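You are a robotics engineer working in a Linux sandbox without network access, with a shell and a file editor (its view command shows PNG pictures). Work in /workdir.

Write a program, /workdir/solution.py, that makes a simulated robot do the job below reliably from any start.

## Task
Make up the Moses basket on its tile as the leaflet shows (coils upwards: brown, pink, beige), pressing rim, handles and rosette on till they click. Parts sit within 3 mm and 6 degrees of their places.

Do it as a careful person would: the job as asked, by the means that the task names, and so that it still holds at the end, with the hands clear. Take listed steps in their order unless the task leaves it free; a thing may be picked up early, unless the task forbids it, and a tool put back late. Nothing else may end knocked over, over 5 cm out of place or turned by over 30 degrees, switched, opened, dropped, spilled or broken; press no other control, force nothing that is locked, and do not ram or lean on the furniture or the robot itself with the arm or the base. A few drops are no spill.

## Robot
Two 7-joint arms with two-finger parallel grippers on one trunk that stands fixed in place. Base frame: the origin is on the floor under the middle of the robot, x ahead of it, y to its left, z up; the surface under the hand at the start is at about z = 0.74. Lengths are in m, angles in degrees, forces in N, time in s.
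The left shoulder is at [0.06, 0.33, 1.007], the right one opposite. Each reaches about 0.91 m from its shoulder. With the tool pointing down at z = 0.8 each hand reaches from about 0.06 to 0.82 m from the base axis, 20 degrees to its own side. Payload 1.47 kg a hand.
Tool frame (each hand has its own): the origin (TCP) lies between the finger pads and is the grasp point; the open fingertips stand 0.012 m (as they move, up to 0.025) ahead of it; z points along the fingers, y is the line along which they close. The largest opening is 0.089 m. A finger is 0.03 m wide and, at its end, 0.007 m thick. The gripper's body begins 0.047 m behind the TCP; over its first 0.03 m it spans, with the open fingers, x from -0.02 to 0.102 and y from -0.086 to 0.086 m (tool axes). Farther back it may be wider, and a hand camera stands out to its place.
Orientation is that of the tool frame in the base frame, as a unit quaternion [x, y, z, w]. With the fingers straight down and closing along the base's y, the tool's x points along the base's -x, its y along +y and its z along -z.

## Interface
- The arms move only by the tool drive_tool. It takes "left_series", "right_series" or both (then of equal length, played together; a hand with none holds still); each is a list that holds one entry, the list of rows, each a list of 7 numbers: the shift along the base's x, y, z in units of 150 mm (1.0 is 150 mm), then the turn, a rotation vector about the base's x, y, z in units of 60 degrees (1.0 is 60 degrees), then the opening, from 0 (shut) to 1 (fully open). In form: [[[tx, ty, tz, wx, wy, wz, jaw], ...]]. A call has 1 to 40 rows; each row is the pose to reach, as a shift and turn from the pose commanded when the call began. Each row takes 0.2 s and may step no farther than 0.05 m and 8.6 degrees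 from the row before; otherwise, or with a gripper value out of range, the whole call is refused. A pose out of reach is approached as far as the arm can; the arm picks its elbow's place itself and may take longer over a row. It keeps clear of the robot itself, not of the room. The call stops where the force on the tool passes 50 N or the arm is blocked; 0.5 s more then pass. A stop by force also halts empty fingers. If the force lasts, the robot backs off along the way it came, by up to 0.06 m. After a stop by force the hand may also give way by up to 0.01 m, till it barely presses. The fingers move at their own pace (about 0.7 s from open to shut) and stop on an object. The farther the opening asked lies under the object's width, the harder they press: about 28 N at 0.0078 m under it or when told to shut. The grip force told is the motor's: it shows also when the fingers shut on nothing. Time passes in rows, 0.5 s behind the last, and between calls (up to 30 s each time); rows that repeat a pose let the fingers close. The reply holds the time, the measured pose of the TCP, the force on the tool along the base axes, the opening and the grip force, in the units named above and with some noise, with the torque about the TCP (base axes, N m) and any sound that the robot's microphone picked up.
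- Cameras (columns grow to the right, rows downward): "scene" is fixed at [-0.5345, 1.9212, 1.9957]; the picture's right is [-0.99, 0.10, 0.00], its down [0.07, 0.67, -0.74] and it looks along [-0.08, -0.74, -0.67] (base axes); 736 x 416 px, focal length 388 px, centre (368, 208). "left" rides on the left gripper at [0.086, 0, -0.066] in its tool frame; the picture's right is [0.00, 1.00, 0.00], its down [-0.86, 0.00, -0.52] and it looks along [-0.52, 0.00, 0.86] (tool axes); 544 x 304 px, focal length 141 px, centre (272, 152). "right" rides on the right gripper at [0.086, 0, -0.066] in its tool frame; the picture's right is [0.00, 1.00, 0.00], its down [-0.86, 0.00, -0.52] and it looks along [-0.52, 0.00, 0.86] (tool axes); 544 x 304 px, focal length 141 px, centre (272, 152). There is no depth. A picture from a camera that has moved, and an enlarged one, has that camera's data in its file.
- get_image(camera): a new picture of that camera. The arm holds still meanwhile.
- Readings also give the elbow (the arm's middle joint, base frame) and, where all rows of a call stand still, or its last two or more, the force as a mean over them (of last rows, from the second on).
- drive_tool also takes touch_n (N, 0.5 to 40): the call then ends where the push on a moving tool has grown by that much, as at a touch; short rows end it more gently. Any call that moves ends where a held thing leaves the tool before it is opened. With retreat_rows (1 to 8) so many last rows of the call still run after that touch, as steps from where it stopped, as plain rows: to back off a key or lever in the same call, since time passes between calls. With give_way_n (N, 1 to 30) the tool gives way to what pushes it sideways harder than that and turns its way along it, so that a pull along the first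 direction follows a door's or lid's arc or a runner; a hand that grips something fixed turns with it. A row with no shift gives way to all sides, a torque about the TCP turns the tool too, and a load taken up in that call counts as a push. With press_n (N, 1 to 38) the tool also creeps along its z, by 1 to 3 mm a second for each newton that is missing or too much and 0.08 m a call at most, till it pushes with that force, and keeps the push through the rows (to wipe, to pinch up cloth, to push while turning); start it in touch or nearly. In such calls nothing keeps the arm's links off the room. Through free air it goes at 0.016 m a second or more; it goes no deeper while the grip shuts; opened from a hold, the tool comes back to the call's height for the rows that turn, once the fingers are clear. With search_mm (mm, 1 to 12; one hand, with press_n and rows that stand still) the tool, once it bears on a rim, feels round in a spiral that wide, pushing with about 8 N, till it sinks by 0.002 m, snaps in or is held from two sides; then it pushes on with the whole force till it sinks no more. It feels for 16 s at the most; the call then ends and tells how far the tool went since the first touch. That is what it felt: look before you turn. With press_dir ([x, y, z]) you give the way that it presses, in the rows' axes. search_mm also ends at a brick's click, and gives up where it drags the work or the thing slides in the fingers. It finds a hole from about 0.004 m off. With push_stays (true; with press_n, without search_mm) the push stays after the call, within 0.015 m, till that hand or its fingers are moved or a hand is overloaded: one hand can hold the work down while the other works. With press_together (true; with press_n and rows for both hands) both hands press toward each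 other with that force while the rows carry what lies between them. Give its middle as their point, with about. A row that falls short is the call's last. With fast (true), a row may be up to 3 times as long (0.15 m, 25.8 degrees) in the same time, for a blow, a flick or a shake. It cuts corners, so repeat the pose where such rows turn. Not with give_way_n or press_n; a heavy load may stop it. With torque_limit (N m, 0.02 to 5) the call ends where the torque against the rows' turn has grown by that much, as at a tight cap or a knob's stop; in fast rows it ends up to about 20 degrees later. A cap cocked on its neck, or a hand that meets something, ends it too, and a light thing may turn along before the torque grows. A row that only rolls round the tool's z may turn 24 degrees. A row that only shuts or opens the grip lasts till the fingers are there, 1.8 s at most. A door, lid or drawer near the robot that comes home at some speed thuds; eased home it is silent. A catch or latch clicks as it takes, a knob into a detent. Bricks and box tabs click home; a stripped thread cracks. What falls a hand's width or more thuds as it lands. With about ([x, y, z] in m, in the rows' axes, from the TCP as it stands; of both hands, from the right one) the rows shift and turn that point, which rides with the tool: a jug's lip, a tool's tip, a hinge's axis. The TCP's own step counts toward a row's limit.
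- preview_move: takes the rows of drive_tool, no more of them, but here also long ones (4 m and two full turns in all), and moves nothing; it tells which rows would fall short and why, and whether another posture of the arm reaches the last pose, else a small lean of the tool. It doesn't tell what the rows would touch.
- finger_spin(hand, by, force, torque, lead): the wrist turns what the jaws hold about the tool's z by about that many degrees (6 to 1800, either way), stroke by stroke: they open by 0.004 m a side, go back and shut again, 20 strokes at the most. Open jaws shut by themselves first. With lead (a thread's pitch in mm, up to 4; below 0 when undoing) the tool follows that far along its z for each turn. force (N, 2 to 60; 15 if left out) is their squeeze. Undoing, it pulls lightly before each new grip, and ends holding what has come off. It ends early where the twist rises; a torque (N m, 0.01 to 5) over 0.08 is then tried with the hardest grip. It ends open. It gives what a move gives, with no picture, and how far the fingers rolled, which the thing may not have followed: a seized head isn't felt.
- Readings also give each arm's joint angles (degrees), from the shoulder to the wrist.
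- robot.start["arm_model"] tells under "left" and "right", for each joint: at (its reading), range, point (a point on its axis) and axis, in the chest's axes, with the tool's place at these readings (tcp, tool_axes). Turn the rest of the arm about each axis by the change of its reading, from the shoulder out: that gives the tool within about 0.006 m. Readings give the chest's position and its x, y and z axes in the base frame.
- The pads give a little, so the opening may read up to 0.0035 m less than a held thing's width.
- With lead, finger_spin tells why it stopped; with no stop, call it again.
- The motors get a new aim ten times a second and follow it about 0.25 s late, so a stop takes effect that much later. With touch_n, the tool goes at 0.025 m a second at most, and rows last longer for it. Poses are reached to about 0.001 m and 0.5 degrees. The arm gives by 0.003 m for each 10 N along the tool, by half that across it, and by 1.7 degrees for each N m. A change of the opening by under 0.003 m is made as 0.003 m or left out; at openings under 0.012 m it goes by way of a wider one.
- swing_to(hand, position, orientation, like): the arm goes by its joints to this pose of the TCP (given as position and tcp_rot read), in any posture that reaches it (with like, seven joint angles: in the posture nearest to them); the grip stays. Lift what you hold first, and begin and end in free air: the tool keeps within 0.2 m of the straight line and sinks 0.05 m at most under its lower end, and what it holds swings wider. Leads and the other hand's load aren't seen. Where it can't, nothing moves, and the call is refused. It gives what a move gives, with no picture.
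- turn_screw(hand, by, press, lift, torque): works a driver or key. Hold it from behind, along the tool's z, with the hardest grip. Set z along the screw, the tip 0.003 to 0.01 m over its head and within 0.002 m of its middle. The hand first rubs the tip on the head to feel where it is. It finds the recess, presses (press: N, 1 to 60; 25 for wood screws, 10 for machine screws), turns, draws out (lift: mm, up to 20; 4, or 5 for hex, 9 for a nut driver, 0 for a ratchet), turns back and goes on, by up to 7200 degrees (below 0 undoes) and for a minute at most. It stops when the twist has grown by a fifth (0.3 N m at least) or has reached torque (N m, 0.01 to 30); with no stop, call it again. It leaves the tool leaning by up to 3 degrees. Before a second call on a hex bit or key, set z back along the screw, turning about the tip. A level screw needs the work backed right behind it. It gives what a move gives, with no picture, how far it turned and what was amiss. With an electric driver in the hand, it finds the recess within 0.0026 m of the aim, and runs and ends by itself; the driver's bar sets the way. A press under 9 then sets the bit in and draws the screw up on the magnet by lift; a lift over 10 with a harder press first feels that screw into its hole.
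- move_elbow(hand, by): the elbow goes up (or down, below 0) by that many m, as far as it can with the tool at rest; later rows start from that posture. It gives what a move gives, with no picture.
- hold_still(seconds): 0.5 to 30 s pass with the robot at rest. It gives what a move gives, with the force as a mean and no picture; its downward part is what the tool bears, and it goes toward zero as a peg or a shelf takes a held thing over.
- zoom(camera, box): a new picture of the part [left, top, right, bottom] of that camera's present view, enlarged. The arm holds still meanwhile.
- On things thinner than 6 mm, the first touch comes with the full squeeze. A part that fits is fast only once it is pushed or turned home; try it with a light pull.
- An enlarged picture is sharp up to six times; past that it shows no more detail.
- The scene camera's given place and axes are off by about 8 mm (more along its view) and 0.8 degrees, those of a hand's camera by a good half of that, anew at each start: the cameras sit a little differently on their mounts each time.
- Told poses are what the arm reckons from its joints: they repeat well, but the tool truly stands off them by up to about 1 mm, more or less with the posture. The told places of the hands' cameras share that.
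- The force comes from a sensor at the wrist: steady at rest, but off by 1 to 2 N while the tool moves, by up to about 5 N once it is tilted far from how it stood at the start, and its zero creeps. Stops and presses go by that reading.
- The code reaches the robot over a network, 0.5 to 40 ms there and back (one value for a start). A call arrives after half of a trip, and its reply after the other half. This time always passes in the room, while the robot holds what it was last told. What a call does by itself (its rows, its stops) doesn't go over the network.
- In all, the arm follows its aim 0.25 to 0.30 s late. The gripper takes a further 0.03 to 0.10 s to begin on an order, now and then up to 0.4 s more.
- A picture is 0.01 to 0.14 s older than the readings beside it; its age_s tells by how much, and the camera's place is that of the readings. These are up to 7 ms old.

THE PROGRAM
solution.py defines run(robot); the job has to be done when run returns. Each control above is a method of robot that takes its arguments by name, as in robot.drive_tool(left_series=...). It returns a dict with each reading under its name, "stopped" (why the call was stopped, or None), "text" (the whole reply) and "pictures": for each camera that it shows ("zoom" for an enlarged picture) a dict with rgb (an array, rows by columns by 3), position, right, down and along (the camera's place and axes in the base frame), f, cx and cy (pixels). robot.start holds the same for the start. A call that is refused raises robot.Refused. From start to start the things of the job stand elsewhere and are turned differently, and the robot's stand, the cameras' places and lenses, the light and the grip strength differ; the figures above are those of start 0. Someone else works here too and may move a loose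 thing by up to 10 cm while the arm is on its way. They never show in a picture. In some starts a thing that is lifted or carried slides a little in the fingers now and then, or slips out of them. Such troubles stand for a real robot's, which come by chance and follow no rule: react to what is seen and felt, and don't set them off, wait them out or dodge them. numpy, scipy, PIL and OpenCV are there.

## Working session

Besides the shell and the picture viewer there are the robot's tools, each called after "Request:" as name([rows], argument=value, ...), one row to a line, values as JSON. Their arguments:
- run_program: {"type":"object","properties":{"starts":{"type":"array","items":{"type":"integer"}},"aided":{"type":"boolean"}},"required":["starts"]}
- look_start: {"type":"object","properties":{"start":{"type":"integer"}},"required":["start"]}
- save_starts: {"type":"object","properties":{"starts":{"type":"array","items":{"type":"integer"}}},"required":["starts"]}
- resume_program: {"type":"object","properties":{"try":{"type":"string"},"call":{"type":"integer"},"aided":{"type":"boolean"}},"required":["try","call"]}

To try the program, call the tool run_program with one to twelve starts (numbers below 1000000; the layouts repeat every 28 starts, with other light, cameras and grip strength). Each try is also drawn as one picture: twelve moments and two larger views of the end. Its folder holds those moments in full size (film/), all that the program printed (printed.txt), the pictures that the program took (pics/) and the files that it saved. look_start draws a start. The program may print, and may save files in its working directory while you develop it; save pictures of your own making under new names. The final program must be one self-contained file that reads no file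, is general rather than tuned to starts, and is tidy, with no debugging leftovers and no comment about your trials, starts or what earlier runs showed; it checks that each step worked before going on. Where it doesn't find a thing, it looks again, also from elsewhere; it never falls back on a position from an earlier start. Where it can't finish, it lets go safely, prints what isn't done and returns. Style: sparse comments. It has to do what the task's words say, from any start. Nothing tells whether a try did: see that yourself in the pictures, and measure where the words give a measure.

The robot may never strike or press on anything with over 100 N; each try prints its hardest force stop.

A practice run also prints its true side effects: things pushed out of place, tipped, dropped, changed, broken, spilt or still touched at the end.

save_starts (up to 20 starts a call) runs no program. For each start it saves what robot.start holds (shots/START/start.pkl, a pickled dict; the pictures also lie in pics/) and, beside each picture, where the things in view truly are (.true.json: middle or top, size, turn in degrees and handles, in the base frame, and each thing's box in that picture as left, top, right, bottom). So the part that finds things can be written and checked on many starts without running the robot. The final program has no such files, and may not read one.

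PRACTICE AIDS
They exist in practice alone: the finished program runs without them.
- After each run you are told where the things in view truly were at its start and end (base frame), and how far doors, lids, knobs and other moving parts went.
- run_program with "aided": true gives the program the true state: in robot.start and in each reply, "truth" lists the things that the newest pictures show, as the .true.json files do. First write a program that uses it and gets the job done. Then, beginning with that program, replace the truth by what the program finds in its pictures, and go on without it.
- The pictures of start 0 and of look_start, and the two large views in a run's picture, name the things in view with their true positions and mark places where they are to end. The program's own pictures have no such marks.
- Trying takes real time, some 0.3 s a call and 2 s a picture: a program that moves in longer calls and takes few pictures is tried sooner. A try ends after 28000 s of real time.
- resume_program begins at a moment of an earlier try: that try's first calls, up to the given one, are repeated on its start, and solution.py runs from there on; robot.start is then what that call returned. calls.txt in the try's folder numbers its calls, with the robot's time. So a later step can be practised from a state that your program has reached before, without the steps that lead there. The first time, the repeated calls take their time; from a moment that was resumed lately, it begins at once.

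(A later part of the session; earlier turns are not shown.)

```bash
cd /workdir && cat src/c_shapes.py src/d_vision.py; cat src/x_trace.py 2>/dev/null || cat x_trace.py
```

```text
# ---------------------------------------------------------------- shapes (given in mm)

class Shape:
    """A mesh of coloured sheets, each a grid of points that is closed along its first axis."""

    def __init__(self, *sheets):
        points, quads, edges, colours = [], [], [], []
        for grid, colour in sheets:
            n, m = grid.shape[:2]
            index = len(points) + np.arange(n * m).reshape(n, m)
            after, before = np.roll(index, -1, 0), np.roll(index, 1, 0)
            closed = np.allclose(grid[:, 0], grid[:, -1])
            up = np.r_[1:m, 1 if closed else m - 2]
            under = np.r_[m - 2 if closed else 1, 0:m - 1]
            quads.append(np.stack([index[:, :-1], after[:, :-1], after[:, 1:], index[:, 1:]], -1))
            round_ = np.stack([index, after, index[:, up], after[:, up],
                               index[:, under], after[:, under]], -1)
            along = np.stack([a[:, s] for a in (index, after, before)
                              for s in (np.s_[:-1], np.s_[1:])], -1)
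            edges += [round_[:, :m - closed], along]
            points += list(grid.reshape(-1, 3) * MM)
            colours += list(np.broadcast_to(colour, (n, m)).ravel())
        self.points, self.colours = np.array(points), np.array(colours)
        self.quads = np.vstack([q.reshape(-1, 4) for q in quads])
        self.edges = np.vstack([e.reshape(-1, 6) for e in edges])
        self.low, self.high = self.points.min(0), self.points.max(0)
        self.middle = (self.low + self.high) / 2
        self.radius = np.linalg.norm(self.points - self.middle, axis=1).max()
        self.cloud = self.sprinkle(max(0.8 * MM, self.radius / 65))

    def squashed(self, share):
        shape = copy.copy(self)
        shape.points = self.points * (1, share, 1)
        return shape

    def sprinkle(self, spacing):
        """Points all over the surface."""
        cloud = []
        for a, b, c, d in self.points[self.quads]:
            n, m = (int(np.linalg.norm(side, axis=1).max() / spacing) + 1
                    for side in ([b - a, c - d], [d - a, c - b]))
            s, t = np.mgrid[0:n + 1, 0:m + 1].reshape(2, -1, 1) / np.reshape([n, m], (2, 1, 1))
            cloud.append((a + s * (b - a)) * (1 - t) + (d + s * (c - d)) * t)
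        cloud = np.vstack(cloud)
        return cloud[np.unique(np.round(cloud / spacing), axis=0, return_index=True)[1]]


def joined(bodies):
    """Several shapes, each with its pose, as one shape in the pose of the last."""
    whole, frame, shapes = copy.copy(bodies[-1][0]), bodies[-1][1], [shape for shape, _ in bodies]
    starts = np.cumsum([0] + [len(shape.points) for shape in shapes])
    whole.points = np.vstack([apply(inv(frame) @ pose, shape.points) for shape, pose in bodies])
    whole.quads = np.vstack([shape.quads + start for shape, start in zip(shapes, starts)])
    whole.edges = np.vstack([shape.edges + start for shape, start in zip(shapes, starts)])
    whole.colours = np.concatenate([shape.colours for shape in shapes])
    return whole, frame


def oval(profile, colour, power=2.0, at=(0, 0), count=48):
    """Superellipses with the half axes and heights of a profile."""
    t = np.linspace(0, 2 * np.pi, count, endpoint=False)
    c, s = np.cos(t), np.sin(t)
    r = (np.abs(c) ** power + np.abs(s) ** power) ** (-1 / power)
    return np.stack([np.stack([at[0] + a * r * c, at[1] + b * r * s, z + 0 * t], -1)
                     for a, b, z in profile], 1), colour


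def turned(profile, colour, at=(0, 0), z=0.0):
    return oval([(r, r, z + h) for r, h in profile], colour, at=at, count=16)


def ring(a, b, a_in, b_in, height, power, edge, colour):
    return oval([(a_in, b_in, 0), (a - edge, b - edge, 0), (a, b, edge), (a, b, height - edge),
                 (a - edge, b - edge, height), (a_in, b_in, height), (a_in, b_in, 0)], colour, power)


def cushion(a, b, height, power, edge, colour):
    return oval([(0, 0, 0), (a - edge, b - edge, 0), (a, b, edge), (a, b, height - edge),
                 (a - 0.3 * edge, b - 0.3 * edge, height - 0.3 * edge), (a - edge, b - edge, height),
                 (a / 2, b / 2, height), (0, 0, height)], colour, power)


def pin(at, z, r=1.5, height=6.0, tip=0.8, taper=1.5, colour='wood'):
    return turned([(r, 0), (r, height - taper), (tip, height), (0, height)], colour, at, z)


def bead(at, r=4.1, height=9.0, foot=3.2, neck=2.7, low=1.5, high=1.7):
    return turned([(0, 0), (foot, 0), (r, low), (r, height - high), (neck, height), (0, height)],
                  'wood', at)


def arch(half, foot, spring, top, r):
    t = np.linspace(0, np.pi, 11)
    path = np.vstack([[half, foot], np.c_[half * np.cos(t), spring + (top - spring) * np.sin(t)],
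                      [-half, foot]])
    out = np.vstack([[1, 0], np.c_[np.cos(t), np.sin(t)], [-1, 0]])
    rows = []
    for a in np.linspace(0, 2 * np.pi, 8, endpoint=False):
        xz = path + r * np.cos(a) * out
        rows.append(np.c_[xz[:, 0], np.full(len(xz), r * np.sin(a)), xz[:, 1]])
    return np.array(rows), 'brown'


def canopy(half, pivot, rise, depth, front, back):
    """Cloth on ribs that fan out from upright to below level, with a rope along both edges."""
    ribs = np.radians(np.r_[back, back + 5, np.linspace(back + 14, 76, 5), 85, 90])
    t = np.linspace(0, np.pi, 17)
    c, s = np.cos(t), np.sin(t)
    rows = []
    for a, less in [(a, 0.0) for a in ribs] + [(a, 1.8) for a in ribs[::-1]]:
        power = 2.42 - 0.165 * a
        r = (np.abs(c) ** power + np.abs(s) ** power) ** (-1 / power)
        rows.append(np.c_[front * np.sin(a) - (depth - less) * r * s * np.cos(a), (half - less) * r * c,
                          pivot + (rise - less) * r * s * np.sin(a)])
    return np.array(rows), np.array([['rope', *[cloth] * 7, 'rope'] for cloth in ('gingham', 'dim')]).reshape(-1, 1)


def slab(a, b, height, colour):
    """A block that hangs from z = 0; only its upper edges have its colour."""
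    corners = np.array([(-a, -b, 0), (a, -b, 0), (a, b, 0), (-a, b, 0)], float)
    rows = [corners * 0 - height * UP, corners - height * UP, corners, corners * 0]
    return np.stack(rows, 1), ['shade', 'shade', colour, colour]


# ---------------------------------------------------------------- pictures and outlines

class Picture:
    """A hand camera's picture with the camera's corrected place."""

    def __init__(self, data, fix, bias, opening, cast):
        self.rgb = np.asarray(data['rgb']).astype(np.float32)
        self.f, self.centre = data['f'], np.array([data['cx'], data['cy']]) - 0.5
        self.told = shift(*(data['position'] + bias))
        axes = np.array([data['right'], data['down'], data['along']]).T
        self.told[:3, :3] = Rotation.from_matrix(axes).as_matrix()
        self.tool = self.told @ inv(MOUNT)
        self.camera = self.told @ fix
        self.opening = opening
        self.size = np.array(self.rgb.shape[1::-1])
        self.cast, self.tints = colour_cast(self.rgb, cast), {}

    def pixels(self, local):
        return self.centre + self.f * local[..., :2] / np.maximum(local[..., 2:], 0.01)

    def project(self, points):
        return self.pixels(apply(inv(self.camera), points))

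    def inside(self, uv, margin=0.0):
        return ((uv >= margin) & (uv <= self.size - 1 - margin)).all(-1)

    def ground(self, z):
        """The corners of the box on a level plane that the picture covers."""
        uv = box_corners((0, 0, 1), (*self.size, 1))[:, :2]
        rays = np.c_[(uv - self.centre) / self.f, np.ones(len(uv))] @ self.camera[:3, :3].T
        ways = rays[:, :2] / np.maximum(-rays[:, 2:], 0.1) * (self.camera[2, 3] - z)
        xy = self.camera[:2, 3] + np.clip(ways, -0.4, 0.4)
        return xy.min(0), xy.max(0)

    def sample(self, uv, image=None):
        return cv2.remap(self.rgb if image is None else image, uv.astype(np.float32), None,
                         cv2.INTER_LINEAR, borderMode=cv2.BORDER_REPLICATE)

    def finger_mask(self):
        mask = np.zeros(self.rgb.shape[:2], np.uint8)
        if self.opening is not None:
            for low, high in gripper_boxes(self.opening, self.opening, 1.2 * MM):
                uv = self.project(apply(self.tool, box_corners(low, high)))
                cv2.fillConvexPoly(mask, cv2.convexHull(np.round(uv).astype(np.int32)), 1)
        return mask


def tone(rgb, weight=0.35):
    """Log brightness (weighted) and the two log colour ratios."""
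    r, g, b = np.moveaxis(np.log(rgb + 8.0), -1, 0)
    return np.stack([weight * (r + g + b) / 3, r - g, b - g], -1)


def colour_cast(rgb, otherwise):
    """How the light and the camera tint a picture, judged by the green board."""
    shades = tone(cv2.blur(rgb, (5, 5))[::4, ::4], 0.0).reshape(-1, 3)
    green = shades[(shades[:, 1] < -0.09) & (shades[:, 2] < -0.06)]
    return np.median(green, 0) - (0, -0.19, -0.17) if len(green) > 0.08 * len(shades) else otherwise


def paint(size, polygons, depths, values):
    image = np.full(size[::-1], -1, np.int32)
    polygons = np.round(np.clip(polygons, -4000, 4000) * 8).astype(np.int32)
    for i in np.argsort(-depths):
        cv2.fillConvexPoly(image, polygons[i], int(values[i]), shift=3)
    return image


def outline(shape, pose, picture, others=(), spacing=1.0 * MM):
    """Points on a shape's visible outline: edge indices, shares along them and outward normals."""
    to_camera = inv(picture.camera)
    local = apply(to_camera @ pose, shape.points)
    uv = picture.pixels(local)
    e = shape.edges
    along = uv[e[:, 1]] - uv[e[:, 0]]
    length = np.linalg.norm(along, axis=1)
    normal = np.c_[along[:, 1], -along[:, 0]] / np.maximum(length, 1e-9)[:, None]
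    middle = (uv[e[:, 0]] + uv[e[:, 1]]) / 2
    one, two = (np.sum(((uv[e[:, k]] + uv[e[:, k + 1]]) / 2 - middle) * normal, 1) for k in (2, 4))
    folds = np.flatnonzero((one * two > 0) & (length > 1e-3))
    scale = picture.f / local[:, 2].mean()
    ends = np.cumsum(length[folds])
    steps = np.arange(0.5, ends[-1] / (spacing * scale)) * spacing * scale
    k = np.searchsorted(ends, steps)
    edge, share = folds[k], ((ends[k] - steps) / length[folds[k]])[:, None]
    normal = -normal[edge] * np.sign(one[edge])[:, None]
    point = local[e[edge, 0]] * (1 - share) + local[e[edge, 1]] * share
    where = picture.pixels(point)

    faces = np.vstack([local[shape.quads]] + [apply(to_camera @ T, s.points)[s.quads] for s, T in others])
    ids = paint(picture.size, picture.pixels(faces), faces[:, :, 2].mean(1), np.arange(len(faces)))
    outside = np.clip(np.round(where + 2.0 * normal).astype(int), 0, picture.size - 1)
    face = ids[outside[:, 1], outside[:, 0]]
    plane = np.cross(faces[face, 2] - faces[face, 0], faces[face, 3] - faces[face, 1])
    ray = np.c_[(outside - picture.centre) / picture.f, np.ones(len(face))]
    depth = np.sum(plane * faces[face].mean(1), 1) / (np.sum(plane * ray, 1) + 1e-15)
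    depth = np.clip(depth, faces[face, :, 2].min(1), faces[face, :, 2].max(1))
    own = face < len(shape.quads)
    alike = own & (shape.colours[shape.quads[face * own, 0]] == shape.colours[e[edge, 0]])
    keep = (face < 0) | ((depth > point[:, 2] + 0.5 * MM) & ~alike)
    keep &= picture.inside(where, 4) & (picture.finger_mask()[outside[:, 1], outside[:, 0]] == 0)
    return edge[keep], share[keep], normal[keep]


def find_edges(picture, where, normal, colours, reach, scale):
    """Searches along the normals for where each colour ends; gives offsets in px and strengths."""
    width = int(np.clip(round(0.8 * MM * scale), 2, 5))
    n = int(np.ceil(reach * scale)) + width + 1
    s = np.arange(-n, n + 1, dtype=float)
    tangent = normal[:, ::-1] * [1, -1]
    lines = where[:, None] + s[None, :, None] * normal[:, None]
    rgb = np.mean([picture.sample(lines + t * 0.3 * MM * scale * tangent[:, None])
                   for t in (-2, -1, 0, 1, 2)], 0)
    total = np.cumsum(np.pad(rgb, ((0, 0), (1, 0), (0, 0))), 1)
    means = (total[:, width:] - total[:, :-width]) / width
    inner, outer = means[:, :-width - 1], means[:, width + 1:]
    s = s[width:-width]
    score = np.zeros(inner.shape[:2])
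    for colour in set(colours):
        mine = colours == colour
        weight = 0.6 if colour in ('wood', 'white') else 0.3
        own = np.median(tone(inner[mine, 0 if colour in ('marble', 'green') else len(s) // 2 - 1], weight), 0)
        apart = [np.linalg.norm(tone(side[mine], weight) - own, axis=-1) for side in (outer, inner)]
        score[mine] = np.minimum(apart[0], 0.6) - np.minimum(apart[1], 0.6)
    best = np.argmax(score * np.exp(-0.5 * (s / (reach * scale)) ** 2), 1)
    rows = np.arange(len(best))
    contrast = inner[rows, best] - outer[rows, best]
    slope = -np.gradient(np.einsum('nsc,nc->ns', rgb, contrast), axis=1)[:, width:-width]
    slope = np.maximum(slope, 0) ** 2 + 1e-6
    offset = s[best]
    for _ in range(3):
        w = slope * np.exp(-0.5 * ((s - offset[:, None]) / (0.6 * width)) ** 2)
        offset = (w * s).sum(1) / w.sum(1)
    return offset, score[rows, best]


def match(shape, pose, picture, reach, others=(), only=None):
    """Outline points of a shape and where the picture shows them."""
    edge, share, normal = outline(shape, pose, picture, others, min(1.0 * MM, shape.radius / 30))
    colours = shape.colours[shape.edges[edge, 0]]
    if only is not None:
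        edge, share, normal, colours = (a[np.isin(colours, only)] for a in (edge, share, normal, colours))
    if len(edge) < 8:
        return None
    ends = shape.edges[edge, :2]
    points = shape.points[ends[:, 0]] * (1 - share) + shape.points[ends[:, 1]] * share
    where = picture.project(apply(pose, points))
    scale = picture.f / apply(inv(picture.camera) @ pose, shape.middle)[2]
    offset, strength = find_edges(picture, where, normal, colours, reach, scale)
    return dict(picture=picture, points=points, normal=normal, scale=scale, ends=ends, share=share,
                seen=where + offset[:, None] * normal, weight=np.clip((strength - 0.03) / 0.15, 0, 1))


def misfit(m, pixels):
    """Distances in mm between matched outline points and their edges."""
    return np.sum((pixels - m['seen']) * m['normal'], 1) / m['scale'] / MM


def adjust(v, place, matches, reach, noise):
    """Robust steps on the unknowns v, each expected within about 1 of 0; place(v) is the shape's pose.

    Blur may swell or shrink the whole outline a little. Gives v and the share of the outline that lies on an edge.
    """
    if not matches:
        return v, 0.0

    def errors(v):
        T = place(v[1:])
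        return 0.1 * v[0] + np.concatenate([misfit(m, m['picture'].project(apply(T, m['points']))) for m in matches])

    v, weight = np.r_[0.0, v], np.concatenate([m['weight'] for m in matches])
    for _ in range(4):
        r = errors(v)
        J = np.stack([(errors(v + d) - r) / 1e-3 for d in 1e-3 * np.eye(len(v))], 1)
        w = weight / (1 + (r / (0.35 * reach)) ** 2) ** 2 / (noise * reach) ** 2
        v = v - np.linalg.solve(J.T @ (J * w[:, None]) + np.eye(len(v)), J.T @ (w * r) + v)
    return v[1:], float(np.mean((np.abs(errors(v)) < max(0.5, 0.6 * reach)) & (weight > 0.2)))


def fit(shape, pose, pictures, slack, reaches=(3, 2, 1.2, 0.8, 0.8), others=(), only=None, axes=None):
    """Refines a pose on outlines. slack: its expected error along (mm) and about (degrees) some axes."""
    slack = np.r_[np.array(slack[:3]) * MM, np.radians(slack[3:])]
    axes = shift(*apply(pose, shape.middle)) if axes is None else axes

    def place(v):
        return axes @ twist(v * slack) @ inv(axes) @ pose

    v, quality = np.zeros(6), 0.0
    for reach in reaches:
        matches = [match(shape, place(v), p, reach * MM, others, only) for p in pictures]
        v, quality = adjust(v, place, [m for m in matches if m], reach, 0.6)
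    return place(v), quality




# ======================= debugging wrappers (not part of the final program)
import pickle,time as _time,traceback as _tb
np.set_printoptions(precision=2,suppress=True,linewidth=220)
_S=dict(n=0,k=0,f=None,clock=0,job=None)
def log(*a):
    if _S['f'] is None:_S['f']=open('log.txt','w')
    print(*a,file=_S['f'],flush=True)
def _p(T): return '(%.1f %.1f %.1f y%.1f t%.1f)'%(*T[:3,3]*1000,yaw_of(T),tilt_of(T))
class _Robot:
    def __init__(s,r):s.r=r;s.start=r.start;s.Refused=r.Refused
    def __getattr__(s,name):
        def call(**k):
            try:r=getattr(s.r,name)(**k)
            except s.r.Refused as e:log('   REFUSED',name,e);raise
            _S['n']+=1;_S['clock']=r.get('clock',_S['clock'])
            if 'truth' in r:_truth(r['truth'])
            if name not in('zoom','swing_to') or r['stopped']:
                side=k.get('hand') or ('left' if 'left_series' in k else 'right' if 'right_series' in k else _S.get('side','right'));_S['side']=side
                extra=[l for l in r['text'].split('\n') if l.strip() and not l.startswith(('left_','right_','chest','clock')) and 'joints allow' not in l]
                log('     #%d %.1fs'%(_S['n'],_S['clock']),name[:5],side[0],len(k.get(side+'_series',[[]])[0]),{a:b for a,b in k.items() if 'series' not in a and a not in('hand','position','orientation','like','seconds')} or '',np.array(r[side+'_position'])*1000,'F',np.array(r[side+'_contact_force']),'op %.1f/%.1f'%(r[side+'_opening']*1000,r[side+'_grasp_force']),'STOP '+r['stopped'][:34]+r['stopped'][34:].replace('the force on the tool changed by as much as was asked; the commanded pose now lies on the row\'s line, as far along as the tool got','TOUCH') if r['stopped'] else '',[e for e in extra if not r['stopped'] or r['stopped'] not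 in e] or '')
            return r
        return call
_fit=fit
def fit(shape,pose,pictures,slack,*a,**k):
    T,q=_fit(shape,pose,pictures,slack,*a,**k)
    who=sys._getframe(1).f_code.co_name;D=inv(pose)@T;_S['k']+=1
    log('   fit%03d'%_S['k'],who,_p(T),'d',D[:3,3]*1000,np.degrees(rotvec(D)),'q %.2f'%q)
    if shape is not BOARD:
        p=pictures[-1];im=np.ascontiguousarray(p.rgb[:,:,::-1]).astype('u1');others=a[1] if len(a)>1 else k.get('others',())
        m=match(shape,T,p,.8*MM,others,k.get('only'))
        if m:
            for u,good in zip(p.project(apply(T,m['points'])),(m['weight']>.2)&(np.abs(misfit(m,p.project(apply(T,m['points']))))<.5)):
                x,y=np.round(u).astype(int);im[y,x]=(0,255,255) if good else (0,0,255)
        cv2.putText(im,'%d %s q%.2f'%(_S['k'],who,q),(4,16),0,.5,(255,255,255))
        _S.setdefault('ims',{})[_S['k']]=cv2.imencode('.jpg',im,[1,92])[1]
        _S.setdefault('fits',{})[_S['k']]=dict(who=who,pose=pose,T=T,q=q,name=_S.get('part'),pics=[p.n for p in pictures])
    return T,q
import sys
_N={'lining':'hessian lining','brown coil':'brown twine coil','pink coil':'pink twine coil','beige coil':'beige twine coil','rim':'pinned rim','mattress':'oval mattress','quilt':'gingham quilt','pillow':'tiny pillow','hood':'gingham hood','first handle':'twine handle','second handle':'twine handle','rosette':'ribbon rosette'}
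def _truth(things):
    if isinstance(things,dict):things=things.get('things',[])
    _S['now']=things;last=_S.setdefault('true',{});j=_S['job']
    for t in things:
        k=t['name']
        if k=='twine handle':
            hs=[p for p in j.parts if 'handle' in p.name];at=lambda p:next((h.pose[:3,3] for h in j.hands if h.load and h.load[0] is p),np.full(3,9.) if p.pose is None else p.middle())
            k=min(hs,key=lambda p:np.linalg.norm(at(p)-t['centre'])).name
        v=np.r_[np.array(t['centre'])*1000,t['yaw'],t['tilt']]
        if k in last and np.abs(v-last[k]).max()>1.1 and not any(h.load and k in(_N[h.load[0].name],h.load[0].name) for h in j.hands):log('   TRUE',k,v)
        last[k]=v
def _verdict(j):
    last=_S.get('true',{});t=last.get('small marble tile')
    if t is None:return
    T=level(t[0]*MM,t[1]*MM,.759,t[3]);out=[]
    for p in j.parts:
        v=last.get(p.name,last.get(_N[p.name]))
        if v is not None:
            d=(apply(inv(T),v[:3]*MM)-p.middle(p.seat))*1000;out.append('%s %.0f,%.0f,%.0f y%.0f t%.0f'%(p.name[:6],*d,wrap(v[3]-t[3],p.period if p.period>30 else 1e-9),v[4]))
    log('VERDICT tile',t,'|','; '.join(out))
def _check(j):
    st=dict(rounds=j.rounds,bench=(j.bench.board,j.bench.tile),
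      parts=[{k:v for k,v in p.__dict__.items() if k in('pose','lost','placed','clicked')} for p in j.parts],
      hands=[{k:((v[0].name,v[1]) if k=='load' and v else v.__dict__ if k=='grip' and v else v) for k,v in h.__dict__.items() if k not in('robot','chain','reply','home')} for h in j.hands],
      start={k:v for k,v in _S['start'].items() if k not in('pictures','truth')})
    _S.setdefault('checks',{})[_S['n']]=pickle.dumps(st)
def _restore(robot,st):
    robot.start=_S['start']=dict(st['start'],pictures={s:dict(rgb=np.zeros((304,544,3)),f=140.6,cx=272,cy=152) for s in('left','right')})
    j=Job(robot);j.rounds=st['rounds'];j.bench=Bench(*st['bench'])
    for p,d in zip(j.parts,st['parts']):p.__dict__.update(d)
    by={p.name:p for p in j.parts}
    for h,d in zip(j.hands,st['hands']):
        h.__dict__.update(d)
        if h.load:h.load=by[h.load[0]],h.load[1]
        if d['grip']:h.grip=Grip(0,0,10);h.grip.__dict__.update(d['grip'])
    return j
def _resume(robot):
    import base64
    st=pickle.loads(base64.b64decode(RESUME[1]));_S['n']=RESUME[0];j=_restore(robot,st)
    if 'experiment' in globals():return experiment(j)
    stop=j.parts.index(j.unfinished()[0])+RESUME[2];f=j.unfinished
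    j.unfinished=lambda:[p for p in f() if j.parts.index(p)<stop]
    try:j.work()
    except Trouble as t:print('Not done',t)
    for h in j.hands:j.park(h)
def _wrap(cls,name,show=None):
    f=getattr(cls,name)
    def g(self,*a,**k):
        if name=='step':_S['part']=self.unfinished()[0].name;_check(self);log('== step',_S['part'],'#%d'%_S['n'])
        elif not show:log('  '+name,*[getattr(x,'name',getattr(x,'side','')) for x in a],'#%d'%_S['n'])
        r=f(self,*a,**k)
        if show:show(self,r,*a)
        return r
    setattr(cls,name,g)
for _n in('step','take','lay_down','hand_over','fit_on','true_up','overview','press_home','put_back','find_basket','tamp','coax','push','audit'):_wrap(Job,_n)
_wrap(Job,'plan',lambda s,r,p:log('   plan',p.name,_p(p.pose),r and (r[0].side,'pitch',r[2].pitch,'width %.1f'%(r[2].width*1000),r[3])))
_wrap(Job,'survey',lambda s,r,*a:log('  survey',*['%s %s;'%(p.name,'NONE' if p.pose is None else _p(p.pose)) for p in s.parts if not p.placed],'bias',s.hands[1].bias*1000))
_wrap(Job,'route',lambda s,r,*a:r is None and log('   NO ROUTE',_p(a[0].aim),_p(a[1])))
_wrap(Job,'gauge',lambda s,r,h,*a:h.load and log('   held off by',(h.load[1]@h.grip.tool)[:3,3]*1000,np.degrees(rotvec(h.load[1]@h.grip.tool))))
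_hunt=Job.hunt
def _h(s,part,near):
    n=_S['n'];others=[(p.name,p.pose) for p in s.parts if p.pose is not None and p is not part];log('  hunt',part.name,near*1000,'#%d'%n)
    r=_hunt(s,part,near);log('  HUNT',part.name,r and _p(part.pose),r and part.middle()*1000,'true',_S.get('true',{}).get(part.name,_S.get('true',{}).get(_N[part.name])))
    _S.setdefault('hunts',[]).append(dict(part=part.name,near=near,others=others,placed=[p.name for p in s.parts if p.placed and p is not part],bench=(s.bench.board,s.bench.tile),pics=[k for k in _S['pics'] if k>n],found=r and part.pose,true=_S.get('true',{}).get(part.name,_S.get('true',{}).get(_N[part.name]))))
    return r
Job.hunt=_h
def _keep(s,p,*a):
    p.n=_S['n'];_S.setdefault('pics',{})[p.n]=dict(p.__dict__,rgb=None,tints=None,side=s.side,truth=_S.get('now'))
_wrap(Hand,'look',_keep)
def _note(s,*w):
    more=[]
    if w[0] in('short','seated'):
        L=_S.get('true',{});p=_S['part'];v=L.get(p,L.get(_N[p]));b=L.get('hessian lining' if p!='lining' else 'small marble tile')
        if v is not None and b is not None:
            d=apply(inv(level(b[0]*MM,b[1]*MM,.759,wrap(b[3]+90,180)-90)),v[:3]*MM)-next(q for q in s.parts if q.name==p).middle(next(q for q in s.parts if q.name==p).seat)
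            more=['| true',(d*1000).round(1),'y%d t%d'%(wrap(v[3]-b[3],180),v[4])]
    log('  NOTE',*w,*more)
Job.note=_note
_init=Job.__init__
def _i(s,r):_init(s,r);_S['job']=s
Job.__init__=_i
_run=run
def run(robot):
    t=_time.process_time()
    _S['start']=robot.start
    try:(_resume if 'RESUME' in globals() else _run)(_Robot(robot))
    except Exception:log(_tb.format_exc());print(_tb.format_exc()[-600:])
    j=_S['job'];_verdict(j);log('END cpu %.0f'%(_time.process_time()-t),'clock',_S['clock'],'calls',_S['n'])
    pickle.dump(dict(hunts=_S.get('hunts'),checks=_S.get('checks'),ims=_S.get('ims'),fits=_S.get('fits'),pics=_S.get('pics'),fix={h.side:h.fix for h in j.hands},bench=j.bench and (j.bench.board,j.bench.tile),poses={p.name:p.pose for p in j.parts}),open('dbg.pkl','wb'))
```

Request:
run_program(starts=[0,2,4,5,9,11,12,14,15,16,17,18], aided=true)

```text
start 0: the program ran to its end; ended at 1285 s after 836 calls; force stops 0; side effects: none; picture: runs/031_start0/film.png
truly, at the start (base frame, m): hessian lining middle [0.446, 0.109, 0.765], turned -47.0 degrees; brown twine coil middle [0.484, -0.508, 0.75], turned 140.0 degrees; pink twine coil middle [0.614, 0.074, 0.753], turned 75.0 degrees; beige twine coil middle [0.62, -0.305, 0.753], turned -90.0 degrees; oval mattress middle [0.73, 0.018, 0.758], turned 96.0 degrees; tiny pillow middle [0.63, 0.17, 0.754], turned -70.0 degrees; gingham quilt middle [0.715, -0.332, 0.753], turned 136.0 degrees; gingham hood middle [0.633, -0.507, 0.765], turned 90.0 degrees; pinned rim middle [0.689, -0.08, 0.756], turned -179.0 degrees; twine handle middle [0.404, -0.081, 0.743], turned -174.0 degrees; twine handle middle [0.533, -0.283, 0.752], turned 96.0 degrees; small marble tile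 middle [0.55, -0.13, 0.756], turned -90.0 degrees; green project board middle [0.635, -0.13, 0.747], turned -90.0 degrees
truly, at the end (base frame, m): hessian lining middle [0.551, -0.129, 0.778], turned -91.0 degrees; brown twine coil middle [0.551, -0.129, 0.768], turned 89.0 degrees; pink twine coil middle [0.551, -0.129, 0.777], turned -91.0 degrees; beige twine coil middle [0.55, -0.129, 0.786], turned 89.0 degrees; oval mattress middle [0.551, -0.128, 0.773], turned -92.0 degrees; tiny pillow middle [0.552, -0.102, 0.788], turned 88.0 degrees; gingham quilt middle [0.551, -0.138, 0.787], turned -93.0 degrees; gingham hood middle [0.552, -0.091, 0.815], turned -93.0 degrees; pinned rim middle [0.551, -0.129, 0.798], turned -93.0 degrees; twine handle middle [0.525, -0.128, 0.813], turned 88.0 degrees; twine handle middle [0.577, -0.13, 0.813], turned 88.0 degrees; ribbon rosette middle [0.549, -0.178, 0.805], turned 174.0 degrees

start 2: the program ran to its end; ended at 1038 s after 641 calls; force stops 0; side effects: none; picture: runs/031_start2/film.png
truly, at the start (base frame, m): hessian lining middle [0.468, 0.182, 0.767], turned 83.0 degrees; brown twine coil middle [0.347, -0.369, 0.744], turned 64.0 degrees; pink twine coil middle [0.625, -0.005, 0.753], turned -90.0 degrees; beige twine coil middle [0.577, -0.404, 0.753], turned 140.0 degrees; oval mattress middle [0.746, -0.217, 0.758], turned 79.0 degrees; tiny pillow middle [0.7, 0.125, 0.754], turned -124.0 degrees; gingham quilt middle [0.738, -0.118, 0.753], turned 102.0 degrees; gingham hood middle [0.751, -0.427, 0.765], turned -52.0 degrees; pinned rim middle [0.67, -0.18, 0.756], turned -90.0 degrees; twine handle middle [0.543, -0.007, 0.752], turned 72.0 degrees; twine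 handle middle [0.43, -0.16, 0.743], turned 114.0 degrees; small marble tile middle [0.55, -0.18, 0.756], turned -90.0 degrees; green project board middle [0.635, -0.18, 0.747], turned -90.0 degrees
truly, at the end (base frame, m): hessian lining middle [0.55, -0.18, 0.778], turned -90.0 degrees; brown twine coil middle [0.549, -0.18, 0.768], turned -89.0 degrees; pink twine coil middle [0.55, -0.18, 0.777], turned 91.0 degrees; beige twine coil middle [0.549, -0.181, 0.786], turned -91.0 degrees; oval mattress middle [0.549, -0.18, 0.773], turned -88.0 degrees; tiny pillow middle [0.55, -0.153, 0.788], turned 90.0 degrees; gingham quilt middle [0.549, -0.189, 0.787], turned -89.0 degrees; gingham hood middle [0.549, -0.142, 0.815], turned -90.0 degrees; pinned rim middle [0.55, -0.18, 0.798], turned -89.0 degrees; twine handle middle [0.576, -0.18, 0.813], turned 92.0 degrees; twine handle middle [0.524, -0.181, 0.813], turned 91.0 degrees; ribbon rosette middle [0.55, -0.229, 0.805], turned -142.0 degrees

start 4: the program ran to its end; ended at 1119 s after 751 calls; force stops 0; side effects: none; picture: runs/031_start4/film.png
truly, at the start (base frame, m): hessian lining middle [0.506, 0.196, 0.766], turned 34.0 degrees; brown twine coil middle [0.542, -0.211, 0.753], turned -15.0 degrees; pink twine coil middle [0.664, 0.115, 0.753], turned 151.0 degrees; beige twine coil middle [0.658, -0.183, 0.753], turned 76.0 degrees; oval mattress middle [0.793, 0.158, 0.758], turned 75.0 degrees; tiny pillow middle [0.711, 0.298, 0.754], turned -6.0 degrees; gingham quilt middle [0.76, -0.195, 0.753], turned -90.0 degrees; gingham hood middle [0.651, -0.397, 0.765], turned 85.0 degrees; pinned rim middle [0.777, -0.092, 0.756], turned -113.0 degrees; twine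 handle middle [0.619, 0.359, 0.752], turned -149.0 degrees; twine handle middle [0.567, -0.146, 0.752], turned 25.0 degrees; small marble tile middle [0.6, -0.03, 0.756], turned -90.0 degrees; green project board middle [0.685, -0.03, 0.747], turned -90.0 degrees
truly, at the end (base frame, m): hessian lining middle [0.6, -0.03, 0.778], turned -89.0 degrees; brown twine coil middle [0.6, -0.03, 0.768], turned 91.0 degrees; pink twine coil middle [0.601, -0.03, 0.777], turned 91.0 degrees; beige twine coil middle [0.6, -0.031, 0.786], turned -89.0 degrees; oval mattress middle [0.601, -0.032, 0.773], turned -90.0 degrees; tiny pillow middle [0.6, -0.006, 0.788], turned -89.0 degrees; gingham quilt middle [0.601, -0.04, 0.787], turned 90.0 degrees; gingham hood middle [0.6, 0.007, 0.815], turned -90.0 degrees; pinned rim middle [0.6, -0.03, 0.798], turned -90.0 degrees; twine handle middle [0.574, -0.031, 0.813], turned 91.0 degrees; twine handle middle [0.626, -0.03, 0.813], turned 90.0 degrees; ribbon rosette middle [0.601, -0.079, 0.805], turned -14.0 degrees

start 5: the program ran to its end; ended at 1175 s after 804 calls; force stops 0; side effects: none; picture: runs/031_start5/film.png
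truly, at the start (base frame, m): hessian lining middle [0.466, 0.212, 0.759], turned 75.0 degrees; brown twine coil middle [0.488, -0.31, 0.749], turned 14.0 degrees; pink twine coil middle [0.643, 0.128, 0.753], turned -100.0 degrees; beige twine coil middle [0.619, -0.218, 0.753], turned -155.0 degrees; oval mattress middle [0.782, 0.129, 0.758], turned -93.0 degrees; gingham quilt middle [0.816, -0.169, 0.753], turned -95.0 degrees; gingham hood middle [0.742, -0.384, 0.765], turned -153.0 degrees; pinned rim middle [0.738, -0.131, 0.756], turned 75.0 degrees; twine handle middle [0.476, -0.094, 0.743], turned -121.0 degrees; small marble tile middle [0.6, -0.08, 0.756], turned -90.0 degrees
truly, at the end (base frame, m): hessian lining middle [0.6, -0.079, 0.778], turned -91.0 degrees; brown twine coil middle [0.6, -0.079, 0.768], turned -90.0 degrees; pink twine coil middle [0.6, -0.079, 0.777], turned 89.0 degrees; beige twine coil middle [0.6, -0.079, 0.786], turned 88.0 degrees; oval mattress middle [0.599, -0.079, 0.773], turned 89.0 degrees; tiny pillow middle [0.6, -0.053, 0.788], turned 91.0 degrees; gingham quilt middle [0.599, -0.088, 0.787], turned 89.0 degrees; gingham hood middle [0.6, -0.041, 0.815], turned -91.0 degrees; pinned rim middle [0.6, -0.079, 0.798], turned -91.0 degrees; twine handle middle [0.574, -0.079, 0.813], turned 89.0 degrees; twine handle middle [0.626, -0.08, 0.813], turned 88.0 degrees; ribbon rosette middle [0.599, -0.128, 0.805], turned 138.0 degrees

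start 9: the program ran to its end; ended at 1322 s after 747 calls; force stops 0; side effects: none; picture: runs/031_start9/film.png
truly, at the start (base frame, m): hessian lining middle [0.485, 0.045, 0.768], turned -13.0 degrees; brown twine coil middle [0.313, -0.252, 0.744], turned -59.0 degrees; pink twine coil middle [0.682, 0.089, 0.753], turned 14.0 degrees; beige twine coil middle [0.63, -0.286, 0.753], turned 99.0 degrees; oval mattress middle [0.736, -0.018, 0.758], turned -149.0 degrees; tiny pillow middle [0.638, 0.176, 0.754], turned -55.0 degrees; gingham quilt middle [0.74, -0.174, 0.753], turned 140.0 degrees; gingham hood middle [0.626, -0.47, 0.765], turned 145.0 degrees; pinned rim middle [0.67, -0.13, 0.756], turned -90.0 degrees; twine handle middle [0.457, -0.054, 0.743], turned 146.0 degrees; twine handle middle [0.526, -0.264, 0.752], turned 41.0 degrees; ribbon rosette middle [0.627, 0.217, 0.755], turned 21.0 degrees; small marble tile middle [0.55, -0.13, 0.756], turned -90.0 degrees; green project board middle [0.635, -0.13, 0.747], turned -90.0 degrees
truly, at the end (base frame, m): hessian lining middle [0.55, -0.131, 0.778], turned 90.0 degrees; brown twine coil middle [0.55, -0.131, 0.768], turned 89.0 degrees; pink twine coil middle [0.55, -0.13, 0.777], turned -90.0 degrees; beige twine coil middle [0.551, -0.131, 0.786], turned -90.0 degrees; oval mattress middle [0.551, -0.131, 0.773], turned 91.0 degrees; tiny pillow middle [0.551, -0.105, 0.788], turned 92.0 degrees; gingham quilt middle [0.55, -0.14, 0.787], turned -90.0 degrees; gingham hood middle [0.55, -0.093, 0.815], turned -89.0 degrees; pinned rim middle [0.55, -0.131, 0.798], turned -89.0 degrees; twine handle middle [0.524, -0.131, 0.813], turned 91.0 degrees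; twine handle middle [0.576, -0.13, 0.813], turned 91.0 degrees; ribbon rosette middle [0.551, -0.18, 0.805], turned -55.0 degrees

start 11: the program ran to its end; ended at 1257 s after 831 calls; force stops 0; side effects: none; picture: runs/031_start11/film.png
truly, at the start (base frame, m): hessian lining middle [0.495, -0.041, 0.765], turned 14.0 degrees; brown twine coil middle [0.497, -0.496, 0.75], turned -172.0 degrees; pink twine coil middle [0.675, -0.005, 0.753], turned -90.0 degrees; beige twine coil middle [0.67, -0.355, 0.753], turned -90.0 degrees; oval mattress middle [0.76, -0.03, 0.758], turned -22.0 degrees; gingham quilt middle [0.774, -0.301, 0.753], turned -13.0 degrees; gingham hood middle [0.682, -0.557, 0.765], turned 48.0 degrees; pinned rim middle [0.77, -0.202, 0.756], turned -110.0 degrees; twine handle middle [0.54, 0.096, 0.752], turned -7.0 degrees; twine handle middle [0.594, -0.289, 0.752], turned -158.0 degrees; small marble tile middle [0.6, -0.18, 0.756], turned -90.0 degrees
truly, at the end (base frame, m): hessian lining middle [0.6, -0.179, 0.778], turned -91.0 degrees; brown twine coil middle [0.601, -0.178, 0.768], turned 88.0 degrees; pink twine coil middle [0.601, -0.179, 0.777], turned 89.0 degrees; beige twine coil middle [0.601, -0.179, 0.786], turned -91.0 degrees; oval mattress middle [0.602, -0.179, 0.773], turned 89.0 degrees; tiny pillow middle [0.601, -0.153, 0.788], turned 89.0 degrees; gingham quilt middle [0.601, -0.189, 0.787], turned -91.0 degrees; gingham hood middle [0.601, -0.141, 0.815], turned -91.0 degrees; pinned rim middle [0.6, -0.179, 0.798], turned -91.0 degrees; twine handle middle [0.574, -0.178, 0.813], turned 89.0 degrees; twine handle middle [0.626, -0.179, 0.813], turned 89.0 degrees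; ribbon rosette middle [0.599, -0.228, 0.805], turned -127.0 degrees

start 12: the program ran to its end; ended at 1381 s after 948 calls; force stops 0; side effects: none; picture: runs/031_start12/film.png
truly, at the start (base frame, m): hessian lining middle [0.546, 0.224, 0.768], turned -152.0 degrees; brown twine coil middle [0.501, -0.138, 0.75], turned 117.0 degrees; pink twine coil middle [0.675, 0.195, 0.753], turned -90.0 degrees; beige twine coil middle [0.727, -0.059, 0.753], turned -180.0 degrees; oval mattress middle [0.781, 0.202, 0.758], turned 99.0 degrees; tiny pillow middle [0.716, 0.285, 0.754], turned 151.0 degrees; gingham quilt middle [0.64, -0.184, 0.753], turned -117.0 degrees; gingham hood middle [0.762, -0.287, 0.765], turned -122.0 degrees; pinned rim middle [0.757, 0.068, 0.756], turned 158.0 degrees; twine handle middle [0.525, 0.019, 0.751], turned 89.0 degrees; twine handle middle [0.539, -0.337, 0.752], turned -178.0 degrees; small marble tile middle [0.6, 0.02, 0.756], turned -90.0 degrees; green project board middle [0.685, 0.02, 0.747], turned -90.0 degrees
truly, at the end (base frame, m): hessian lining middle [0.601, 0.019, 0.778], turned 90.0 degrees; brown twine coil middle [0.601, 0.019, 0.768], turned -89.0 degrees; pink twine coil middle [0.6, 0.019, 0.777], turned 91.0 degrees; beige twine coil middle [0.601, 0.019, 0.786], turned 91.0 degrees; oval mattress middle [0.601, 0.018, 0.773], turned -90.0 degrees; tiny pillow middle [0.601, 0.044, 0.788], turned -91.0 degrees; gingham quilt middle [0.6, 0.009, 0.787], turned 89.0 degrees; gingham hood middle [0.601, 0.057, 0.815], turned -90.0 degrees; pinned rim middle [0.601, 0.019, 0.798], turned -90.0 degrees; twine handle middle [0.575, 0.019, 0.813], turned 90.0 degrees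; twine handle middle [0.627, 0.019, 0.813], turned 91.0 degrees; ribbon rosette middle [0.6, -0.03, 0.805], turned 56.0 degrees

start 14: the program ran to its end; ended at 1847 s after 1189 calls; force stops 0; side effects: none; picture: runs/031_start14/film.png
truly, at the start (base frame, m): hessian lining middle [0.496, 0.116, 0.768], turned 119.0 degrees; brown twine coil middle [0.546, -0.248, 0.753], turned -91.0 degrees; pink twine coil middle [0.625, 0.145, 0.753], turned -90.0 degrees; beige twine coil middle [0.62, -0.205, 0.753], turned -90.0 degrees; oval mattress middle [0.708, 0.162, 0.758], turned 95.0 degrees; tiny pillow middle [0.772, 0.253, 0.754], turned -47.0 degrees; gingham quilt middle [0.689, -0.182, 0.753], turned 20.0 degrees; gingham hood middle [0.7, -0.337, 0.765], turned 8.0 degrees; pinned rim middle [0.715, -0.001, 0.756], turned 10.0 degrees; twine handle middle [0.47, 0.196, 0.749], turned -69.0 degrees; twine handle middle [0.537, -0.346, 0.752], turned 108.0 degrees; small marble tile middle [0.55, -0.03, 0.756], turned -90.0 degrees; green project board middle [0.635, -0.03, 0.747], turned -90.0 degrees
truly, at the end (base frame, m): hessian lining middle [0.55, -0.031, 0.778], turned -88.0 degrees; brown twine coil middle [0.55, -0.03, 0.768], turned 92.0 degrees; pink twine coil middle [0.55, -0.031, 0.777], turned 92.0 degrees; beige twine coil middle [0.55, -0.031, 0.786], turned 92.0 degrees; oval mattress middle [0.551, -0.03, 0.773], turned -87.0 degrees; tiny pillow middle [0.549, -0.006, 0.788], turned 96.0 degrees; gingham quilt middle [0.551, -0.04, 0.787], turned -87.0 degrees; gingham hood middle [0.548, 0.007, 0.815], turned -87.0 degrees; pinned rim middle [0.55, -0.031, 0.798], turned -87.0 degrees;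 twine handle middle [0.576, -0.029, 0.813], turned 93.0 degrees; twine handle middle [0.524, -0.032, 0.813], turned 93.0 degrees; ribbon rosette middle [0.552, -0.08, 0.805], turned 23.0 degrees

start 15: the program ran to its end; ended at 1009 s after 639 calls; force stops 0; side effects: none; picture: runs/031_start15/film.png
truly, at the start (base frame, m): hessian lining middle [0.475, 0.102, 0.759], turned 152.0 degrees; brown twine coil middle [0.488, -0.335, 0.749], turned 12.0 degrees; pink twine coil middle [0.641, -0.023, 0.753], turned -106.0 degrees; beige twine coil middle [0.713, -0.385, 0.753], turned -7.0 degrees; oval mattress middle [0.713, 0.013, 0.758], turned -89.0 degrees; tiny pillow middle [0.782, 0.135, 0.754], turned -23.0 degrees; gingham quilt middle [0.813, -0.334, 0.753], turned -81.0 degrees; gingham hood middle [0.661, -0.526, 0.765], turned 179.0 degrees; pinned rim middle [0.755, -0.227, 0.756], turned -119.0 degrees; twine handle middle [0.566, -0.02, 0.752], turned -147.0 degrees; twine handle middle [0.546, -0.396, 0.752], turned 147.0 degrees; ribbon rosette middle [0.686, 0.196, 0.755], turned -31.0 degrees; small marble tile middle [0.6, -0.18, 0.756], turned -90.0 degrees; green project board middle [0.685, -0.18, 0.747], turned -90.0 degrees
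truly, at the end (base frame, m): hessian lining middle [0.601, -0.18, 0.778], turned -90.0 degrees; brown twine coil middle [0.601, -0.18, 0.768], turned -90.0 degrees; pink twine coil middle [0.601, -0.18, 0.777], turned 91.0 degrees; beige twine coil middle [0.601, -0.18, 0.786], turned -89.0 degrees; oval mattress middle [0.602, -0.18, 0.773], turned 89.0 degrees; tiny pillow middle [0.602, -0.155, 0.789], turned 87.0 degrees; gingham quilt middle [0.602, -0.191, 0.787], turned 89.0 degrees; gingham hood middle [0.601, -0.142, 0.815], turned -90.0 degrees; pinned rim middle [0.601, -0.18, 0.798], turned -91.0 degrees; twine handle middle [0.575, -0.179, 0.813], turned 90.0 degrees; twine handle middle [0.627, -0.18, 0.813], turned 91.0 degrees; ribbon rosette middle [0.6, -0.229, 0.805], turned -124.0 degrees

start 16: the program ran to its end; ended at 1043 s after 670 calls; force stops 0; side effects: none; picture: runs/031_start16/film.png
truly, at the start (base frame, m): hessian lining middle [0.537, 0.184, 0.768], turned 99.0 degrees; brown twine coil middle [0.447, -0.293, 0.75], turned -176.0 degrees; pink twine coil middle [0.649, 0.169, 0.753], turned 16.0 degrees; beige twine coil middle [0.589, -0.151, 0.753], turned -1.0 degrees; oval mattress middle [0.739, 0.141, 0.758], turned 93.0 degrees; tiny pillow middle [0.653, 0.259, 0.754], turned -177.0 degrees; gingham quilt middle [0.715, -0.254, 0.753], turned 119.0 degrees; gingham hood middle [0.632, -0.34, 0.765], turned -50.0 degrees; pinned rim middle [0.694, 0.0, 0.756], turned -125.0 degrees; twine handle middle [0.473, 0.268, 0.749], turned -83.0 degrees; twine handle middle [0.385, -0.088, 0.743], turned -35.0 degrees; small marble tile middle [0.55, -0.03, 0.756], turned -90.0 degrees;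 green project board middle [0.635, -0.03, 0.747], turned -90.0 degrees
truly, at the end (base frame, m): hessian lining middle [0.55, -0.031, 0.778], turned -90.0 degrees; brown twine coil middle [0.55, -0.031, 0.768], turned 90.0 degrees; pink twine coil middle [0.551, -0.031, 0.777], turned -90.0 degrees; beige twine coil middle [0.55, -0.03, 0.786], turned -91.0 degrees; oval mattress middle [0.55, -0.032, 0.773], turned -90.0 degrees; tiny pillow middle [0.55, -0.005, 0.788], turned 89.0 degrees; gingham quilt middle [0.551, -0.041, 0.787], turned -90.0 degrees; gingham hood middle [0.55, 0.007, 0.815], turned -90.0 degrees; pinned rim middle [0.55, -0.031, 0.798], turned -90.0 degrees; twine handle middle [0.576, -0.03, 0.813], turned 90.0 degrees; twine handle middle [0.524, -0.031, 0.813], turned 91.0 degrees; ribbon rosette middle [0.55, -0.08, 0.805], turned -53.0 degrees

start 17: the program ran to its end; ended at 1042 s after 684 calls; force stops 0; side effects: none; picture: runs/031_start17/film.png
truly, at the start (base frame, m): hessian lining middle [0.52, 0.118, 0.768], turned 144.0 degrees; brown twine coil middle [0.451, -0.331, 0.75], turned -169.0 degrees; pink twine coil middle [0.625, 0.145, 0.753], turned -90.0 degrees; beige twine coil middle [0.62, -0.205, 0.753], turned -90.0 degrees; oval mattress middle [0.724, 0.092, 0.758], turned -127.0 degrees; tiny pillow middle [0.668, 0.334, 0.754], turned -179.0 degrees; gingham quilt middle [0.726, -0.236, 0.753], turned -5.0 degrees; gingham hood middle [0.707, -0.352, 0.765], turned -61.0 degrees; pinned rim middle [0.67, -0.03, 0.756], turned -90.0 degrees; twine handle middle [0.386, 0.013, 0.743], turned -36.0 degrees; twine handle middle [0.527, -0.129, 0.752], turned 140.0 degrees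; small marble tile middle [0.55, -0.03, 0.756], turned -90.0 degrees; green project board middle [0.635, -0.03, 0.747], turned -90.0 degrees
truly, at the end (base frame, m): hessian lining middle [0.55, -0.029, 0.778], turned -88.0 degrees; brown twine coil middle [0.55, -0.029, 0.768], turned 92.0 degrees; pink twine coil middle [0.551, -0.029, 0.777], turned -88.0 degrees; beige twine coil middle [0.551, -0.029, 0.786], turned 91.0 degrees; oval mattress middle [0.551, -0.029, 0.773], turned 92.0 degrees; tiny pillow middle [0.549, -0.003, 0.788], turned 92.0 degrees; gingham quilt middle [0.551, -0.037, 0.787], turned -89.0 degrees; gingham hood middle [0.549, 0.009, 0.815], turned -88.0 degrees; pinned rim middle [0.55, -0.029, 0.798], turned -88.0 degrees; twine handle middle [0.524, -0.03, 0.813], turned 92.0 degrees; twine handle middle [0.576, -0.028, 0.813], turned 93.0 degrees; ribbon rosette middle [0.552, -0.078, 0.805], turned -173.0 degrees

start 18: the program ran to its end; ended at 1593 s after 890 calls; force stops 0; side effects: none; picture: runs/031_start18/film.png
truly, at the start (base frame, m): hessian lining middle [0.455, 0.277, 0.765], turned 124.0 degrees; brown twine coil middle [0.571, -0.272, 0.753], turned -70.0 degrees; pink twine coil middle [0.598, 0.275, 0.753], turned -106.0 degrees; beige twine coil middle [0.62, -0.105, 0.753], turned -90.0 degrees; oval mattress middle [0.686, 0.188, 0.758], turned 72.0 degrees; tiny pillow middle [0.671, 0.427, 0.754], turned -53.0 degrees; gingham quilt middle [0.765, -0.126, 0.753], turned 81.0 degrees; gingham hood middle [0.691, -0.172, 0.765], turned -97.0 degrees; pinned rim middle [0.719, 0.075, 0.756], turned -22.0 degrees; twine handle middle [0.519, 0.193, 0.752], turned -143.0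 degrees; twine handle middle [0.367, -0.125, 0.743], turned -53.0 degrees; small marble tile middle [0.55, 0.07, 0.756], turned -90.0 degrees; green project board middle [0.635, 0.07, 0.747], turned -90.0 degrees
truly, at the end (base frame, m): hessian lining middle [0.549, 0.069, 0.778], turned -90.0 degrees; brown twine coil middle [0.549, 0.069, 0.768], turned 89.0 degrees; pink twine coil middle [0.55, 0.069, 0.777], turned 90.0 degrees; beige twine coil middle [0.549, 0.07, 0.786], turned 89.0 degrees; oval mattress middle [0.548, 0.068, 0.773], turned -90.0 degrees; tiny pillow middle [0.548, 0.095, 0.788], turned 91.0 degrees; gingham quilt middle [0.548, 0.06, 0.787], turned -90.0 degrees; gingham hood middle [0.549, 0.107, 0.815], turned -90.0 degrees; pinned rim middle [0.549, 0.069, 0.798], turned -90.0 degrees; twine handle middle [0.523, 0.069, 0.813], turned 90.0 degrees; twine handle middle [0.575, 0.07, 0.813], turned 90.0 degrees; ribbon rosette middle [0.549, 0.02, 0.805], turned -14.0 degrees
```

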